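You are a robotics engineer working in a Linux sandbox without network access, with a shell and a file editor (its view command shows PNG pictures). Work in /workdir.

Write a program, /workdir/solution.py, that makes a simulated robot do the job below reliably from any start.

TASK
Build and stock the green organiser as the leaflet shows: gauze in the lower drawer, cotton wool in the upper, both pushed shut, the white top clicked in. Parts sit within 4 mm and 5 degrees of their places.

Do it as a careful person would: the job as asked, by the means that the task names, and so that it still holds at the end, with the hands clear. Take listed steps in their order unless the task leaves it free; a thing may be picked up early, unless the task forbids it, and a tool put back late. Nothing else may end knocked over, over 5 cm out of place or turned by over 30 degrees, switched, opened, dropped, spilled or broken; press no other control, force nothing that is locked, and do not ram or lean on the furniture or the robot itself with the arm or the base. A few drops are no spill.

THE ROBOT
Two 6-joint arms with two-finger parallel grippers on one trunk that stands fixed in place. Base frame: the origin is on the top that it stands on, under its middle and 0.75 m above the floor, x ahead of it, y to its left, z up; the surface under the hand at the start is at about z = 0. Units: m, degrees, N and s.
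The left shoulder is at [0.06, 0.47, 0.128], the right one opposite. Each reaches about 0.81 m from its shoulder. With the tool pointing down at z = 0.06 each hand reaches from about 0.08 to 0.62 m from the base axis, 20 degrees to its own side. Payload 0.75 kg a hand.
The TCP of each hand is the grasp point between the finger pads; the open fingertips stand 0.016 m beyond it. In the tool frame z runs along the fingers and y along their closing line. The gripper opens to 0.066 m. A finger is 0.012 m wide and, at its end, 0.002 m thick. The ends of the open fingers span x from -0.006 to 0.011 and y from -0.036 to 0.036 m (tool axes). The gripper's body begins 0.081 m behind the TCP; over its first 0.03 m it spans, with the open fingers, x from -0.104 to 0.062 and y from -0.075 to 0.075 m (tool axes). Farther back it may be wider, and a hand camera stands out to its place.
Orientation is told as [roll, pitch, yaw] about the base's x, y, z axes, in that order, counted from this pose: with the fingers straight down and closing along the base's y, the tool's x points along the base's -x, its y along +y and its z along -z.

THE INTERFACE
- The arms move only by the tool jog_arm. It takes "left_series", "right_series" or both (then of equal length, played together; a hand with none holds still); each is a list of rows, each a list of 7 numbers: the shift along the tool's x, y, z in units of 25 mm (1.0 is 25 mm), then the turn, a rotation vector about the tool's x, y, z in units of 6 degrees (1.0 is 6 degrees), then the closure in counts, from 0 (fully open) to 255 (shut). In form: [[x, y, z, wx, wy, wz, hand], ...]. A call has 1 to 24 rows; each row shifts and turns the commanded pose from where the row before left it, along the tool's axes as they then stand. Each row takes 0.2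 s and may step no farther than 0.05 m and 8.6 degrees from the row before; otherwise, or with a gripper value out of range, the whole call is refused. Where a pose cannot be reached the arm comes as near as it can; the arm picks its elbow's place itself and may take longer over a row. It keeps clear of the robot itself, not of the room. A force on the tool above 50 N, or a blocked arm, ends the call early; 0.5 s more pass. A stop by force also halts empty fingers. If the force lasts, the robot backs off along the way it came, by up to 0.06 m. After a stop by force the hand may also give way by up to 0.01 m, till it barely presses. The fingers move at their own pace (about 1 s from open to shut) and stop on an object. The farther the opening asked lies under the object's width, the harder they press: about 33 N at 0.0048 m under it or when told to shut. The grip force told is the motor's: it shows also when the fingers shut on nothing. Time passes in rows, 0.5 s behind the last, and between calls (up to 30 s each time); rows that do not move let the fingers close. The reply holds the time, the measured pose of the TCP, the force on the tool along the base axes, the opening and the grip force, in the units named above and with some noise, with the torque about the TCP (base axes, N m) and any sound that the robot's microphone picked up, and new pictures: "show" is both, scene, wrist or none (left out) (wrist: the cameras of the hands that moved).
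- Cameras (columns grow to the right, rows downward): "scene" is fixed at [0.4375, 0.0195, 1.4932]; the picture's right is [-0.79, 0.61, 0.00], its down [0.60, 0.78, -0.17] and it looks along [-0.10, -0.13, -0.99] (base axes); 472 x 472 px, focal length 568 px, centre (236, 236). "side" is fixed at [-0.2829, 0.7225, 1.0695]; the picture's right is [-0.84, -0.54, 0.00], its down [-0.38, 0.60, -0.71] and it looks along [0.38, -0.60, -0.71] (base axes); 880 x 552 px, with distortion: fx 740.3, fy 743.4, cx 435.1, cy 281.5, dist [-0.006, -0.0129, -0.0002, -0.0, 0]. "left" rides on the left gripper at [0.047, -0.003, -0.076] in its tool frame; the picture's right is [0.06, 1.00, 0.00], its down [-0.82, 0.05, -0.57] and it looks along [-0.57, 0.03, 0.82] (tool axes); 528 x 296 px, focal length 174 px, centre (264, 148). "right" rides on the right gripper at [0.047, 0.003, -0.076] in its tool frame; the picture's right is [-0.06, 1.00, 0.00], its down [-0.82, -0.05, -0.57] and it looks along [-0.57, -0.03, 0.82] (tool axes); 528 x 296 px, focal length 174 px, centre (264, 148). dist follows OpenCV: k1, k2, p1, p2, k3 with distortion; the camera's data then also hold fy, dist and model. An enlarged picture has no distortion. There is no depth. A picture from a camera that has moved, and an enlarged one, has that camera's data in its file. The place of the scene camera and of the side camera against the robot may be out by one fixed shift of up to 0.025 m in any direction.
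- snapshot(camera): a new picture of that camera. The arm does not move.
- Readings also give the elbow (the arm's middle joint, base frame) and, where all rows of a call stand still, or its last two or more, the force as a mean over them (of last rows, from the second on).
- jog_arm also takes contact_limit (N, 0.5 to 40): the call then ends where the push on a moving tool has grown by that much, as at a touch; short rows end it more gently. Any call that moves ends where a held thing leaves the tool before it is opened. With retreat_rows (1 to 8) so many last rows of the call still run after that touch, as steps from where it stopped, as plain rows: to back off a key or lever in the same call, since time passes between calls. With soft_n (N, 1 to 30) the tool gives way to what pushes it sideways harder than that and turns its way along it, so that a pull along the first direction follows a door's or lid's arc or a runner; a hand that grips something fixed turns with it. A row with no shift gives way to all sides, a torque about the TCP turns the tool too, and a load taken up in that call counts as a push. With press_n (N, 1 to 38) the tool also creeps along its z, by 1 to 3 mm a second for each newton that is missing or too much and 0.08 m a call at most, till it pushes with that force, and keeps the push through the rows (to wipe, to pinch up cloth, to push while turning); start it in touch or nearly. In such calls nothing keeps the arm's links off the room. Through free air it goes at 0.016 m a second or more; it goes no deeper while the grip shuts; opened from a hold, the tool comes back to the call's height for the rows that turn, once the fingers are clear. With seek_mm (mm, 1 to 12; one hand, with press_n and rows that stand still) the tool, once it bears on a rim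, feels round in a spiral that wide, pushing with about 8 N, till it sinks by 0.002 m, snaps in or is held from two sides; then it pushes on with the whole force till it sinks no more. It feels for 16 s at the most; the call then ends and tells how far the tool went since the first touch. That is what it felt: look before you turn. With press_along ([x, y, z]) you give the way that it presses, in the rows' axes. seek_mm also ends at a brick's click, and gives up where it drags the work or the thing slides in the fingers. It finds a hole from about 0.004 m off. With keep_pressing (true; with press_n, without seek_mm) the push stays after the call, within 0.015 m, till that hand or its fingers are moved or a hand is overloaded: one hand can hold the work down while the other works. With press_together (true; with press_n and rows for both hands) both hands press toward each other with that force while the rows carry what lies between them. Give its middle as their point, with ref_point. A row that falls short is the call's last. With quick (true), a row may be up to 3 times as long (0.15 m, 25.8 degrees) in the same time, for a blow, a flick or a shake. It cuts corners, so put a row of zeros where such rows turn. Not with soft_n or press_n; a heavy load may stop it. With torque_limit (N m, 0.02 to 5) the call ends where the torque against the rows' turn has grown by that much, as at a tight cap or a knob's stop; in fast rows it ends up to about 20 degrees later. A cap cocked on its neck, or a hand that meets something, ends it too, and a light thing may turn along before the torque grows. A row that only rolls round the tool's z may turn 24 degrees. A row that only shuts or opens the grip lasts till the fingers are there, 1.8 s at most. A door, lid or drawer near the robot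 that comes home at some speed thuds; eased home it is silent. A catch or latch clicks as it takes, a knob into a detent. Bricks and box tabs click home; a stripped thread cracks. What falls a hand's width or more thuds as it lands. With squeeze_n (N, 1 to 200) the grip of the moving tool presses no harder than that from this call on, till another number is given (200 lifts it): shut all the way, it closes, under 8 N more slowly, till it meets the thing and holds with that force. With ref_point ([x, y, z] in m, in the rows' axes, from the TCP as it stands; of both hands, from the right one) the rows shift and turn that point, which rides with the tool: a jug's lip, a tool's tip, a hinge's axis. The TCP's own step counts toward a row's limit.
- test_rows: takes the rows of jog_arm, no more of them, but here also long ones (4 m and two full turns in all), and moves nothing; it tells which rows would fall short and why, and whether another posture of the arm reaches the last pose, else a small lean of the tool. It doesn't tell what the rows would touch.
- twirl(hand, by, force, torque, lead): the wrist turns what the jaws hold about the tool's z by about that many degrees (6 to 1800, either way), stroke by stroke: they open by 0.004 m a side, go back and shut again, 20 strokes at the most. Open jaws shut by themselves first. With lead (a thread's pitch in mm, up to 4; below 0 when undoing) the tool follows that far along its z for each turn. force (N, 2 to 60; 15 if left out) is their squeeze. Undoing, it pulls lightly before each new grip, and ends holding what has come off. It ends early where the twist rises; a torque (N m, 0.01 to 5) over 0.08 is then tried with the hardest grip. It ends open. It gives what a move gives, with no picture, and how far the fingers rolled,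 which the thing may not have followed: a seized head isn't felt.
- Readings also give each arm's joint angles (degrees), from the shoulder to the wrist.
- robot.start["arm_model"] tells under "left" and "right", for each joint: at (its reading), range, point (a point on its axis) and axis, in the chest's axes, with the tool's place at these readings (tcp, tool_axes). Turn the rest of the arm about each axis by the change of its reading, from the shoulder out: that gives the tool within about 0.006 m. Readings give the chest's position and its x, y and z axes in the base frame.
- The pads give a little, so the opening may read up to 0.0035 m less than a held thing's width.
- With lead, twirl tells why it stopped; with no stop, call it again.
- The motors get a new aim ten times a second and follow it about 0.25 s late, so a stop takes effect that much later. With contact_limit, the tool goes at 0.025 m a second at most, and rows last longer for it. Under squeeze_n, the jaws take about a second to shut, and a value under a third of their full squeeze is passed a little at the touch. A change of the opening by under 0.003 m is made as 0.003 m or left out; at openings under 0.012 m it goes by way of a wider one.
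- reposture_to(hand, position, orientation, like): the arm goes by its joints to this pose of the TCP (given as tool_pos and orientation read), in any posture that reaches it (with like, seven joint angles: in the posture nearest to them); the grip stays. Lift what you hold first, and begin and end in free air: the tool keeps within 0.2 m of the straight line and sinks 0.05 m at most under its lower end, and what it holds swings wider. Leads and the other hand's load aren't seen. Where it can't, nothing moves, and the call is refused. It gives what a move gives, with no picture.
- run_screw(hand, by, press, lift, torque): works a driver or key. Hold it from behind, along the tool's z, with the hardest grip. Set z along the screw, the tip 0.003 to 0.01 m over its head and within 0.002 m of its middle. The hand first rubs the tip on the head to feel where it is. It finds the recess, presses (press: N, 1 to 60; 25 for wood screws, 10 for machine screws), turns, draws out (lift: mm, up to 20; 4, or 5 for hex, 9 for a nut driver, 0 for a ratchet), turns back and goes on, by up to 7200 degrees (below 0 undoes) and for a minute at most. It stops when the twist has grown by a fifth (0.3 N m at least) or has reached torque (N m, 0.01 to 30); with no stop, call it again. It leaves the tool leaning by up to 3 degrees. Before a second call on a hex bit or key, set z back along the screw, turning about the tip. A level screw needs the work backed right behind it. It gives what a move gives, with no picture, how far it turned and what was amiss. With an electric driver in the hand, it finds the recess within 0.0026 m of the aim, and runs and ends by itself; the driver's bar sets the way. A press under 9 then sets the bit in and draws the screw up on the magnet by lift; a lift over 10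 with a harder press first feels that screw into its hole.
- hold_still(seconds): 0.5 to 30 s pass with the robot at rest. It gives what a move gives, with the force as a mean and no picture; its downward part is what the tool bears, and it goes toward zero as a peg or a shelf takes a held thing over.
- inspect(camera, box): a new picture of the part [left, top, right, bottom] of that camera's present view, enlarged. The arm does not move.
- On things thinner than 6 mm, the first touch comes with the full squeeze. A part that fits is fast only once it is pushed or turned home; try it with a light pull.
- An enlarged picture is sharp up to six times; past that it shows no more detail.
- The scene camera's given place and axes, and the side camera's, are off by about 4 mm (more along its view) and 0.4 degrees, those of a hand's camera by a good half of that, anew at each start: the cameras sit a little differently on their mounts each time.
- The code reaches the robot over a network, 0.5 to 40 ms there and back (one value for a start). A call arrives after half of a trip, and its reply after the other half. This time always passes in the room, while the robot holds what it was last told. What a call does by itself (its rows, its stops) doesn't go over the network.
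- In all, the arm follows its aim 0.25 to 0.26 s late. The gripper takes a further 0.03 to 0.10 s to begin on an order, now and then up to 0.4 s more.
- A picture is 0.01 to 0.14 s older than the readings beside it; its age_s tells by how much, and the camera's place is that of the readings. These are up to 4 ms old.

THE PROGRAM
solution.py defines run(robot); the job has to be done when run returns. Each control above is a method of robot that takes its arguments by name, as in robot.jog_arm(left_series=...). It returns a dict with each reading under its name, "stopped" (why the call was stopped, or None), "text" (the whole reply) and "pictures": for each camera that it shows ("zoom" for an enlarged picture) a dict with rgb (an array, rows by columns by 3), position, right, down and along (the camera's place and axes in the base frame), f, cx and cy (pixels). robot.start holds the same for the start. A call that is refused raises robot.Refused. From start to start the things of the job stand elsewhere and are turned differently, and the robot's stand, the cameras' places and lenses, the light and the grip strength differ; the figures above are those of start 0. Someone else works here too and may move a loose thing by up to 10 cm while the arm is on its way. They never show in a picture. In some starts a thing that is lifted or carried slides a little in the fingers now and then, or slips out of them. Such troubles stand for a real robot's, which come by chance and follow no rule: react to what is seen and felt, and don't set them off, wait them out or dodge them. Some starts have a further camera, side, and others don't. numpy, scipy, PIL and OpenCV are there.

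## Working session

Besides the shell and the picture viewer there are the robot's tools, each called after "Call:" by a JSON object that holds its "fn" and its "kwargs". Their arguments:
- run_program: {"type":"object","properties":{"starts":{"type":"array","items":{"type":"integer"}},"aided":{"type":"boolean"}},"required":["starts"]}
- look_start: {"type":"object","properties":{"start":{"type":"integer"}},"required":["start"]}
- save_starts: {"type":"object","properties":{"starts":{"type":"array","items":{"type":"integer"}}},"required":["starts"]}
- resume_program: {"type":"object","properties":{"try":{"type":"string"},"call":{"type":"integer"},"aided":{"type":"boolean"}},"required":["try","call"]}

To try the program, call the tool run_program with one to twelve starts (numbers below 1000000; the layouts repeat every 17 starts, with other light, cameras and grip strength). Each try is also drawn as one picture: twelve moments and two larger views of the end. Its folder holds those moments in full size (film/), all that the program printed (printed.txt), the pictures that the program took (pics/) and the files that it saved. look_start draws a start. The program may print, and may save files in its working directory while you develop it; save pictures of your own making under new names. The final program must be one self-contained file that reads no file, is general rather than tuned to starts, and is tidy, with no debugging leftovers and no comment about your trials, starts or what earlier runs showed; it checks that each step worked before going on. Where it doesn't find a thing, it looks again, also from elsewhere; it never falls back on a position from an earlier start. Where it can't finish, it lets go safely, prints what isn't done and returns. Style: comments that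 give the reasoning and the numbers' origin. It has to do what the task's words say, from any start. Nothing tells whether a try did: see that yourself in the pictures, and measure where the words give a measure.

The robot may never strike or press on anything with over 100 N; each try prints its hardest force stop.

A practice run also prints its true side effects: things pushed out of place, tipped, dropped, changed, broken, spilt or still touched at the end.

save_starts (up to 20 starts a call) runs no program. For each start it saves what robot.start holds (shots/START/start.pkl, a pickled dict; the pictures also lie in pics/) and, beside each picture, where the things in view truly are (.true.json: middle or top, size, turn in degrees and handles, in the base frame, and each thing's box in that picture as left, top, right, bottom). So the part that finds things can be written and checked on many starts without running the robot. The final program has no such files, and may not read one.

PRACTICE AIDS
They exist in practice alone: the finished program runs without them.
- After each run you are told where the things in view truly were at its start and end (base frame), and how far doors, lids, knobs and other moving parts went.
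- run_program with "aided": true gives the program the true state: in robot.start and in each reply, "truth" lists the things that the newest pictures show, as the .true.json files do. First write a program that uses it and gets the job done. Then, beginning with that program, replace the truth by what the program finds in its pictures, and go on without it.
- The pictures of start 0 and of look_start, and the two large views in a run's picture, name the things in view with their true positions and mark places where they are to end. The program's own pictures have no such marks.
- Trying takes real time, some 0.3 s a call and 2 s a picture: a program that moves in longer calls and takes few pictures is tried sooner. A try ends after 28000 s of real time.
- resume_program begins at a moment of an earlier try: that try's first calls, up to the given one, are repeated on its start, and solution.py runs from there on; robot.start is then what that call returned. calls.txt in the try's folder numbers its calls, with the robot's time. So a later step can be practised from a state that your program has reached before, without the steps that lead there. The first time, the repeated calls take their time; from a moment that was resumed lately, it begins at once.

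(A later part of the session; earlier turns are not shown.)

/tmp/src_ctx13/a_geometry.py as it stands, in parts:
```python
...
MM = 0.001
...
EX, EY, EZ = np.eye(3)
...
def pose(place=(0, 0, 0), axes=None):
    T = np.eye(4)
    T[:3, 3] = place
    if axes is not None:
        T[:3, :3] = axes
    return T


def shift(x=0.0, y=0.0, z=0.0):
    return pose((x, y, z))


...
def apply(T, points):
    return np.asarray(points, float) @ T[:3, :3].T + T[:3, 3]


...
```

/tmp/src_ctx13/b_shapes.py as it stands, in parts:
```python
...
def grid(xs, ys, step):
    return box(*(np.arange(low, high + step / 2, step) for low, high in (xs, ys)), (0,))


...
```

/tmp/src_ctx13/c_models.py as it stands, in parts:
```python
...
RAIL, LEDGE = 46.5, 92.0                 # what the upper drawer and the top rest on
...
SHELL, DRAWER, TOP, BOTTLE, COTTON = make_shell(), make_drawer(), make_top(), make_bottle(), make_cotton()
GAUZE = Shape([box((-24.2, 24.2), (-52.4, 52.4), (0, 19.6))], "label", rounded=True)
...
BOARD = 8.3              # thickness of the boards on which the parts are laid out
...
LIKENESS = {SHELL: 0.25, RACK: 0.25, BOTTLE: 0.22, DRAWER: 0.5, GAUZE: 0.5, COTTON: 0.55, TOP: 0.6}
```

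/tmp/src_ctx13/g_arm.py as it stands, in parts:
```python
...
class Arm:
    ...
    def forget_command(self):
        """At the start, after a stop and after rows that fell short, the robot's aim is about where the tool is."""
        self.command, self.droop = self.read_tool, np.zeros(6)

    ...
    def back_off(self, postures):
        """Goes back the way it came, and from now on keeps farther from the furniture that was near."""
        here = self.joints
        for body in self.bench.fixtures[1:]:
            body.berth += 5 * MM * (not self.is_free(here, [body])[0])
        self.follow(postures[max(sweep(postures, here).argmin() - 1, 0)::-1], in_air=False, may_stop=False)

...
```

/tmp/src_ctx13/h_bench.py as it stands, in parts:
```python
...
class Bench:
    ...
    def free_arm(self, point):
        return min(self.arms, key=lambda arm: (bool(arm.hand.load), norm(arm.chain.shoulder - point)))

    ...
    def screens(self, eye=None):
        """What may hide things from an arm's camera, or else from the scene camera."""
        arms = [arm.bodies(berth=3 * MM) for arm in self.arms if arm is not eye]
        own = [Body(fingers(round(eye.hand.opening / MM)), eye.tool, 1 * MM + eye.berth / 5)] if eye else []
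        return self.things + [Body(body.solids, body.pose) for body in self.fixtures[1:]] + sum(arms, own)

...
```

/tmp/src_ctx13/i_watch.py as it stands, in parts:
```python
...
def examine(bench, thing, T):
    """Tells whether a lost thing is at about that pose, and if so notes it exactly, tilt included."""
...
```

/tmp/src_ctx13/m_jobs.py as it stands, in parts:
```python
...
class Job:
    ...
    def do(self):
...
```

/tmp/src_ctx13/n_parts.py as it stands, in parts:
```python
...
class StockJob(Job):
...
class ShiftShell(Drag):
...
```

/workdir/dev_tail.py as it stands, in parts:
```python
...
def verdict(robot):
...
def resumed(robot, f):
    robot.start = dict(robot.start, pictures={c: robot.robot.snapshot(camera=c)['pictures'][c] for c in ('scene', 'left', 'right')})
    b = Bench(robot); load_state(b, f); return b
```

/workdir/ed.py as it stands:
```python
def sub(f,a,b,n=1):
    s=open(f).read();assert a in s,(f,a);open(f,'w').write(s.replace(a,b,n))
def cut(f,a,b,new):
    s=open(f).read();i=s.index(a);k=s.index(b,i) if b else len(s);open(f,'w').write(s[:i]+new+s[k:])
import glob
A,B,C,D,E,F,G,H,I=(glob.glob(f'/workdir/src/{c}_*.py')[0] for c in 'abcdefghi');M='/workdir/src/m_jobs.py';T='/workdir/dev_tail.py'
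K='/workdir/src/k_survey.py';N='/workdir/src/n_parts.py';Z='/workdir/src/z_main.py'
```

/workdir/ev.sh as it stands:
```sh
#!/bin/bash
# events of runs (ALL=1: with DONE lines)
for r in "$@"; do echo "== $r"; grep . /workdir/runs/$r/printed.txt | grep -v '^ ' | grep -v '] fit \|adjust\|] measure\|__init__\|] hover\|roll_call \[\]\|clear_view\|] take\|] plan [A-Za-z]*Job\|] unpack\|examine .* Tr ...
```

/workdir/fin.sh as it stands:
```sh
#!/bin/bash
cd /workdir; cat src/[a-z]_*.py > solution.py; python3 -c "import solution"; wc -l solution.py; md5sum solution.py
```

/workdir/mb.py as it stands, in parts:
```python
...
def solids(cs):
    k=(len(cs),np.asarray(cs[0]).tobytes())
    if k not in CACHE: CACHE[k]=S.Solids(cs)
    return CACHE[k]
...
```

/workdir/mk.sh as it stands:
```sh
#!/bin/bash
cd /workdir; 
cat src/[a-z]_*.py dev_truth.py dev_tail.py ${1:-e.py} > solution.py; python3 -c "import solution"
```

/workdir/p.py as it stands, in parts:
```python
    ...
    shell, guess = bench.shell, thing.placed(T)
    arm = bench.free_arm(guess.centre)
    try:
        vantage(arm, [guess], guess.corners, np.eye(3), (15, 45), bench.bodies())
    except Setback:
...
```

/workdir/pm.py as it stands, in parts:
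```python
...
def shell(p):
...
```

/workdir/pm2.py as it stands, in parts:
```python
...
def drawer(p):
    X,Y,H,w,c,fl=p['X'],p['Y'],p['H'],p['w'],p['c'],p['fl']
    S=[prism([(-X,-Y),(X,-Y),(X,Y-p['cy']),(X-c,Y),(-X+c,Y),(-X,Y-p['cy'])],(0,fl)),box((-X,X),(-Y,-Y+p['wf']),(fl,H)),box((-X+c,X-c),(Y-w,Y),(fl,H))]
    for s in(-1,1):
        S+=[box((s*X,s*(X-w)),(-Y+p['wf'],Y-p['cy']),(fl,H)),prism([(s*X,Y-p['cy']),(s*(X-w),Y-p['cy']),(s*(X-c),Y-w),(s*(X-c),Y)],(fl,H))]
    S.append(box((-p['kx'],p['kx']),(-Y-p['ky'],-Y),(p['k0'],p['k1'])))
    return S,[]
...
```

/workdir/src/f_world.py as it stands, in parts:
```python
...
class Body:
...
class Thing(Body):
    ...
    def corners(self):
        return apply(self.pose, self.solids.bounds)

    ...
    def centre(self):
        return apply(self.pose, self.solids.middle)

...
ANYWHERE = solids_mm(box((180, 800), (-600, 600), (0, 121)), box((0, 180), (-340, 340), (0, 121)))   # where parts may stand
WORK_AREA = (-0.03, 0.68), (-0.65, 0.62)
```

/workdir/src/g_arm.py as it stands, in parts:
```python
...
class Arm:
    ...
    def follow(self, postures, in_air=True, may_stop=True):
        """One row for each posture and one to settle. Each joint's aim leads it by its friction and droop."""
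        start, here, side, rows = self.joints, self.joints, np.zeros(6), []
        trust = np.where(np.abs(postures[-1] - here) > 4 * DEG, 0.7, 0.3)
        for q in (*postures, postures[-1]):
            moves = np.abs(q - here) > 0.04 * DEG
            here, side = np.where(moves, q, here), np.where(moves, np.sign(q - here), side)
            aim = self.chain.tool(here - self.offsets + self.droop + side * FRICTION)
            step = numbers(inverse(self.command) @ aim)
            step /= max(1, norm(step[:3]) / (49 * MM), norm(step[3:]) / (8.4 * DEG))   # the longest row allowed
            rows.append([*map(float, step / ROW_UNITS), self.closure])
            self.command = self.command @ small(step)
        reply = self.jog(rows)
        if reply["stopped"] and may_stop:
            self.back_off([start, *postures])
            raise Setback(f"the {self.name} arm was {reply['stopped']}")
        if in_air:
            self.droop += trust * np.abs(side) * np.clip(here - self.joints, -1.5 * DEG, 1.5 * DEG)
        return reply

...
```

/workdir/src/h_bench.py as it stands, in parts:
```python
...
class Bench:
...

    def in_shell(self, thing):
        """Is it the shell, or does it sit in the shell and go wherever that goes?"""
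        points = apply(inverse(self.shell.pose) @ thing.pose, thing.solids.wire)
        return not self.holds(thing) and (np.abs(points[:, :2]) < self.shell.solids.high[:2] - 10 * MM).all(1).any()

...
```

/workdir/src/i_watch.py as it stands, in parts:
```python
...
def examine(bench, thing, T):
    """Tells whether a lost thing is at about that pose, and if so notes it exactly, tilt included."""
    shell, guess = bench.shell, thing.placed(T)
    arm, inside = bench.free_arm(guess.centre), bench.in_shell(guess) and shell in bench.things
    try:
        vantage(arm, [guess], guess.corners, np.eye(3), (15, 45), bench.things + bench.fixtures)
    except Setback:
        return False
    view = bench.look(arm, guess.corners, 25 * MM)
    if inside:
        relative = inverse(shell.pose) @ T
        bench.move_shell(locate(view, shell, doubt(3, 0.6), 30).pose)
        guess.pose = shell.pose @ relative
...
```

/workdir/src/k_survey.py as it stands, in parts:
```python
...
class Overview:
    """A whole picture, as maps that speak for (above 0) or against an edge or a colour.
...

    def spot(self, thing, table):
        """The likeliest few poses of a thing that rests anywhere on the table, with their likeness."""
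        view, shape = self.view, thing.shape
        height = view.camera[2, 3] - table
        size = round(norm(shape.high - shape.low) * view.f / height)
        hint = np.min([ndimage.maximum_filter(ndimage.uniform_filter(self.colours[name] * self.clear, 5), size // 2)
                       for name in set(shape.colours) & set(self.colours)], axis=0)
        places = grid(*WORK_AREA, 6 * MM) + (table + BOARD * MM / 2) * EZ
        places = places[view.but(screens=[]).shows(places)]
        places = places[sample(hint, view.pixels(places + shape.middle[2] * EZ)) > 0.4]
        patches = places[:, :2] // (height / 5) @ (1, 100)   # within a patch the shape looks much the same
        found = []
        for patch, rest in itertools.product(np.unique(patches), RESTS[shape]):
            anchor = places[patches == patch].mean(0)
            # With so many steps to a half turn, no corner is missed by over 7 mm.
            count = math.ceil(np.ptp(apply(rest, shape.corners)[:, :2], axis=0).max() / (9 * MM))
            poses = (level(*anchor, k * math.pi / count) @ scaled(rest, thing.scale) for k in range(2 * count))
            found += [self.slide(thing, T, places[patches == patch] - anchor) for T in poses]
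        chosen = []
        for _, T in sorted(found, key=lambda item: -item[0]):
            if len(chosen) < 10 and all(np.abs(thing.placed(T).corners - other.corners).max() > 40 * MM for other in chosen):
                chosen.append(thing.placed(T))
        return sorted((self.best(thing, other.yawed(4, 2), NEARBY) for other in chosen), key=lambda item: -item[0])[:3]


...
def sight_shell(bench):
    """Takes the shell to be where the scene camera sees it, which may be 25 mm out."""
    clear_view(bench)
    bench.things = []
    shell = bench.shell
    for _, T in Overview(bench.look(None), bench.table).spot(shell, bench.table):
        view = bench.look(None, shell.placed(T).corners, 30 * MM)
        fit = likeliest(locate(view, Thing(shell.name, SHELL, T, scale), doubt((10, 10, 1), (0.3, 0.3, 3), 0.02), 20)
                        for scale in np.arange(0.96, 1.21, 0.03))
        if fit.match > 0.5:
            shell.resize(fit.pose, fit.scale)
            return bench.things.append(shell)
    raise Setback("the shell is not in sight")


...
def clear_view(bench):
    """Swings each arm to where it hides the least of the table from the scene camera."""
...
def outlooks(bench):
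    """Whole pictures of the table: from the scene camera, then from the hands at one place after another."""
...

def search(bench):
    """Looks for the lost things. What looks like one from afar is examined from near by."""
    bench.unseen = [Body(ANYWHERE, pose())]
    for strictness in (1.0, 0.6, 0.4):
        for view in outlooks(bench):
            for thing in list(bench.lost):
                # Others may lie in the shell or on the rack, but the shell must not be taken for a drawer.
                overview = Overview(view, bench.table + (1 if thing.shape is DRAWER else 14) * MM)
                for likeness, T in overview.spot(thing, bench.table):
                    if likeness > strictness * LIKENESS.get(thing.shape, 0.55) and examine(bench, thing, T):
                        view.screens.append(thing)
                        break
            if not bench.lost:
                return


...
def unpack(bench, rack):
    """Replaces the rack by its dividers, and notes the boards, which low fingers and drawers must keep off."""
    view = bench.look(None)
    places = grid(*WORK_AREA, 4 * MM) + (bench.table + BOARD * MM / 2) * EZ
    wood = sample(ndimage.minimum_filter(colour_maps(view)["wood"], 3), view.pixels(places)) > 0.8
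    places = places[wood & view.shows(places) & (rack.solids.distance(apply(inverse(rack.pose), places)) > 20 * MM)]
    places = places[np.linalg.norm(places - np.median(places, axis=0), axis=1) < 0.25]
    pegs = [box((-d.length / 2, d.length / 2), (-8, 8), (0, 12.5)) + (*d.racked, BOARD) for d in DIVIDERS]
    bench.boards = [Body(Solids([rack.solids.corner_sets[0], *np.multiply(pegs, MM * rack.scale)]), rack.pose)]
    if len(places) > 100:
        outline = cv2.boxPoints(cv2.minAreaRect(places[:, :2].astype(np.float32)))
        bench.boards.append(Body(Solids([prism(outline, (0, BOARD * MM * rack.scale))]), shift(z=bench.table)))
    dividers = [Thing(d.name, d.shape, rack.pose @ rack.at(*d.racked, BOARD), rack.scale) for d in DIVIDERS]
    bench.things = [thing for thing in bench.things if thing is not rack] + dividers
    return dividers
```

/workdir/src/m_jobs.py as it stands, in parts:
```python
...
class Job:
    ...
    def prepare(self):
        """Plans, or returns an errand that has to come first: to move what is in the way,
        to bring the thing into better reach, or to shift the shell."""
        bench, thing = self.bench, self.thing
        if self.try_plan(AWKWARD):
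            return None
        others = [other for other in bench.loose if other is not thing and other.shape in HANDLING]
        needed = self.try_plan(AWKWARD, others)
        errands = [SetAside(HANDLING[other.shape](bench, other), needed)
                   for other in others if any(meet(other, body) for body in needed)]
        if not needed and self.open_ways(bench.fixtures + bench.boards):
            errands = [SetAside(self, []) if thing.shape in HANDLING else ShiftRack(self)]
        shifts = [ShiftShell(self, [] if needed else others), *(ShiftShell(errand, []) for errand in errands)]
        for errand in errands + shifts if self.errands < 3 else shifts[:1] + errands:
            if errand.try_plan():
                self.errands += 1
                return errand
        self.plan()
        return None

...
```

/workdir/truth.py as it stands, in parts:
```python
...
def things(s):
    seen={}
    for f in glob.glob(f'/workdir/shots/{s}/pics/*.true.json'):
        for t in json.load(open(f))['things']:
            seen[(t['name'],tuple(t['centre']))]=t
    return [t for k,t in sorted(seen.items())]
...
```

```bash
cd /workdir && cat e167.py; grep -n "^def load_state" -A12 dev_tail.py | cut -c1-260; PYTHONPATH=. python3 - <<'E'
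from ed import *
sub(K,'''    def spot(self, thing, table):
        """The likeliest few poses of a thing that rests anywhere on the table, with their likeness."""
        view, shape = self.view, thing.shape
        height = view.camera[2, 3] - table
''','''    def spot(self, thing, places):
        """The likeliest few poses of a thing that rests on a level grid of places, with their likeness."""
        view, shape = self.view, thing.shape
        height = view.camera[2, 3] - places[0, 2]
''')
sub(K,'''        places = grid(*WORK_AREA, 6 * MM) + (table + BOARD * MM / 2) * EZ
        places = places[view.but''','''        places = places[view.but''')
sub(K,'.spot(shell, bench.table):','.spot(shell, bench.tabletop(6 * MM)):')
sub(K,'places = grid(*WORK_AREA, 4 * MM) + (bench.table + BOARD * MM / 2) * EZ','places = bench.tabletop(4 * MM)')
sub(H,'''    def in_shell(self, thing):''','''    def tabletop(self, step):
        """A grid of places, halfway between the table's height and the boards'."""
        return grid(*WORK_AREA, step) + (self.table + BOARD * MM / 2) * EZ

    def in_shell(self, thing):''')
cut(K,'def search(bench):','            if not bench.lost:','''def lookalikes(bench, view, thing):
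    """What looks like a thing in a view: on the table, or on the shell's rim if it may have fallen there."""
    # Others may lie in the shell or on the rack, but the shell must not be taken for a drawer.
    yield from Overview(view, bench.table + (1 if thing.shape is DRAWER else 14) * MM).spot(thing, bench.tabletop(6 * MM))
    if thing.haunts and thing.shape in (GAUZE, COTTON, TOP):
        x, y, z = bench.shell.solids.high
        rim = apply(bench.shell.pose @ shift(z=z), grid((-x, x), (-y, y), 6 * MM))
        yield from Overview(view, rim[0, 2] + 5 * MM).spot(thing, rim)


def search(bench):
    """Looks for the lost things. What looks like one from afar is examined from near by."""
    bench.unseen = [Body(ANYWHERE, pose())]
    for strictness in (1.0, 0.6, 0.4):
        for view in outlooks(bench):
            for thing in list(bench.lost):
                least = strictness * LIKENESS.get(thing.shape, 0.55)
                if any(likeness > least and examine(bench, thing, T) for likeness, T in lookalikes(bench, view, thing)):
                    view.screens.append(thing)
''')
sub(G,'''            self.back_off([start, *postures])
            raise''','''            if "left the tool" not in reply["stopped"]:   # else the way back would lead onto what has fallen
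                self.back_off([start, *postures])
            raise''')
sub(M,'''        shifts = [ShiftShell(self, [] if needed else others), *(ShiftShell(errand, []) for errand in errands)]
''','''        shifts = [ShiftShell(self, [] if needed else others)]
        shifts += [ShiftShell(errand, []) for errand in errands if isinstance(errand, SetAside)]
''')
E
grep -h -o "STOPPED stopped in row [0-9]* ([a-z]* hand): [a-z ]*" runs/0[23]*/printed.txt | sed 's/.*: //' | sort | uniq -c; grep -h -A2 "STOPPED.*left the tool" runs/0[23]*/printed.txt | grep -c "force on the tool"
```

```text
def main(robot):
    b = resumed(robot, '/workdir/runs/027_start167/s344.pkl')
    arm = b.arms[1]; arm.forget_command(); thing = arm.hand.load
    s = pickle.load(open('/workdir/runs/027_start167/s301.pkl', 'rb'))
    T = [t[2] for t in s['things'] if t[0] == thing.name][0]
    arm.hand.source = np.array([LIFT @ T, T])
    job = DividerJob(b, thing, DIVIDERS[4]); job.arm, job.grasp = arm, inverse(arm.hand.grip)
    try: job.do()
    except Setback as e: print(e)
    if arm.hand.load: let_go(arm)
    clear_view(b)
162:def load_state(bench, f):
163-    s = pickle.load(open(f, 'rb')); bench.table = s['table']; bench.furnish(s['room'], Thing('leaflet', LEAFLET, s['leaflet'], 1., s['berth'])); bench.unseen = []; bench.lenses['scene'].camera = s['scene']
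164-    bench.boards = [Body(Solids(c), T, b) for c, T, b in s['boards']]
165-    bench.things = [Thing(n, SHAPES[k], T, sc, b) for n, k, T, sc, b, _ in s['things']]; bench.shell = next(t for t in bench.things if t.shape is SHELL); bench.shell_origin = bench.shell.pose
166-    for a, d in zip(bench.arms, s['arms']):
167-        a.__dict__.update(d); o, l, g = d['hand']; a.hand = Hand(o, l and bench.things[l], g)
168-def _saving(cls, name):
169-    f = getattr(cls, name)
170-    def g(self, *a, **k): save_state(self.bench); return f(self, *a, **k)
171-    setattr(cls, name, g)
172-for _n in ('plan', 'bring_over', 'reach_for'): _saving(Job, _n)
173-def resumed(robot, f):
174-    robot.start = dict(robot.start, pictures={c: robot.robot.snapshot(camera=c)['pictures'][c] for c in ('scene', 'left', 'right')})
      4 the arm was blocked 
      6 the force on the tool passed its limit at 
     13 the held thing left the tool
1
```

```bash
cd /workdir && grep -n "LEDGE\b.*=\|TOP_Z.*=" src/c_models.py | head -3; PYTHONPATH=. python3 - <<'E'
from ed import *
sub(I,'''    arm, inside = bench.free_arm(guess.centre), bench.in_shell(guess) and shell in bench.things
''','''    arm = bench.free_arm(guess.centre)
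    inside = shell in bench.things and bench.in_shell(guess) and guess.centre[2] < shell.corners[:, 2].max()
''')
E
cat > e159.py <<'E'
def main(robot):
    b = resumed(robot, '/workdir/runs/034_start159/s670.pkl')
    for arm in b.arms[:1]: arm.forget_command()
    T = {t.name: t for t in b.things + b.lost}; T['cotton wool'].haunts = [shift(0.45, 0.3)]
    for job in (StockJob(b, T['cotton wool'], RAIL),): job.do()
    clear_view(b); verdict(robot)
E
./mk.sh e159.py; sed -n 175,178p dev_tail.py | cut -c1-250
```

```text
13:RAIL, LEDGE = 46.5, 92.0                 # what the upper drawer and the top rest on
21:TOP_X, TOP_Y, TOP_Z = 42.3, 72.55, 16.4           # likewise
    b = Bench(robot); load_state(b, f); return b
```

Call:
{"fn": "resume_program", "kwargs": {"try": "034_start159", "call": 672, "aided": true}}

```text
start 159: the program ran to its end; ended at 1205 s after 57 calls; force stops 0; side effects: none; picture: runs/035_start159/film.png
truly, at the start (base frame, m): green organiser shell middle [0.402, -0.008, 0.047], turned -85.0 degrees; tall long divider middle [0.389, -0.319, 0.037], turned -91.0 degrees; low long divider middle [0.329, -0.318, 0.025], turned -91.0 degrees; tall short divider middle [0.268, -0.39, 0.034], turned -91.0 degrees; low short divider middle [0.27, -0.24, 0.023], turned -91.0 degrees; low short divider middle [0.269, -0.314, 0.023], turned -91.0 degrees; surgical spirit bottle middle [0.526, -0.091, 0.052], turned 155.0 degrees; green drawer middle [0.226, 0.316, 0.022], turned -85.0 degrees; green drawer middle [0.324, 0.201, 0.022], turned -90.0 degrees; gauze pack middle [0.231, 0.047, 0.002], turned 5.0 degrees; folded cotton wool middle [0.449, 0.307, 0.014], turned -3.0 degrees; organiser top middle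 [0.488, -0.375, 0.009], turned 171.0 degrees; divider board middle [0.395, -0.319, 0.003], turned -91.0 degrees; binder clip middle [0.327, -0.444, 0.389], turned -5.0 degrees; drawer board middle [0.311, 0.263, -0.004], turned -85.0 degrees; organiser leaflet middle [0.678, -0.203, 0.125], turned -85.0 degrees
truly, at the end (base frame, m): green organiser shell middle [0.402, -0.008, 0.047], turned -85.0 degrees; tall long divider middle [0.427, -0.055, 0.031], turned 95.0 degrees; low long divider middle [0.382, -0.059, 0.019], turned -85.0 degrees; tall short divider middle [0.459, -0.052, 0.028], turned 6.0 degrees; low short divider middle [0.35, -0.035, 0.017], turned 6.0 degrees; low short divider middle [0.356, -0.089, 0.017], turned 6.0 degrees; surgical spirit bottle middle [0.526, -0.091, 0.052], turned 155.0 degrees; green drawer middle [0.386, 0.072, 0.065], turned -85.0 degrees; green drawer middle [0.386, 0.073, 0.016], turned -84.0 degrees; gauze pack middle [0.391, 0.073, 0.008], turned -86.0 degrees; folded cotton wool middle [0.391, 0.073, 0.06], turned -85.0 degrees; organiser top middle [0.448, -0.371, 0.009], turned 172.0 degrees; clear tape middle [0.293, 0.419, 0.0]; white plastic pouch middle [0.288, 0.486, -0.002]; drawer board middle [0.311, 0.263, -0.004], turned -85.0 degrees; upper organiser drawer middle [0.673, 0.269, 0.058], slid to 0.0 (shut 0.0, open 0.129)
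truly, parts that move: upper organiser drawer slides from 0 (shut) to 129 (open) mm: 0 at the start, 0 to 0 on the way, 0 at the end; lower organiser drawer slides from 0 (shut) to 129 (open) mm: 1.5 at the start, 1.5 to 1.5 on the way, 1.5 at the end
```

```bash
cd /workdir && W=200 ALL=1 ./ev.sh 035_start159 | grep -v '^$'; PYTHONPATH=. python3 - <<'E'
from ed import *
sub(I,'''    arm = bench.free_arm(guess.centre)
    inside = shell in bench.things and bench.in_shell(guess) and guess.centre[2] < shell.corners[:, 2].max()
''','''    arm, sunk = bench.free_arm(guess.centre), shell.corners[:, 2].max() - guess.corners[:, 2].min()
    inside = shell in bench.things and bench.in_shell(guess) and sunk > 3 * MM
''')
E
./fin.sh; awk 'length>130' solution.py; python3 -m pyflakes solution.py 2>&1 | head
```

```text
== 035_start159
2581 solution.py
2183eb24f03551a3656770537603cf8f  solution.py
python3.13: No module named pyflakes
```

```bash
cd /workdir && ./mk.sh; cat runs/035_start159/printed.txt | grep . | tail -5 | cut -c1-150
```

```text
[1037s c49] measure [-74.51  -2.86  51.31   0.14  -0.79  -0.72] cam [ 1.67 -1.53 -1.52  0.15  0.04 -0.24] ERR [-1.16  0.7   0.65] yaw -0.7 tilt 0 z [0
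[1037s c49] do DONE StockJob cotton wool [1.26 2.11 3.83] 91.9s
[1049s c53] clear_view [array([0.42, 0.44, 0.28]), array([-0.07, -0.24,  0.21])] 11.7s
[1049s c53] VERDICT tld(0,0,1;0) lld(0,1,1;0) lsd(0,0,1;1) lsd(1,1,1;1) tsd(0,1,1;1) gd(0,-1,1;1) gd(1,-1,1;0) gau(1,-2,2;-1) fol(1,-2,2;0) spi(3,64,-
[1049s c53] end
```

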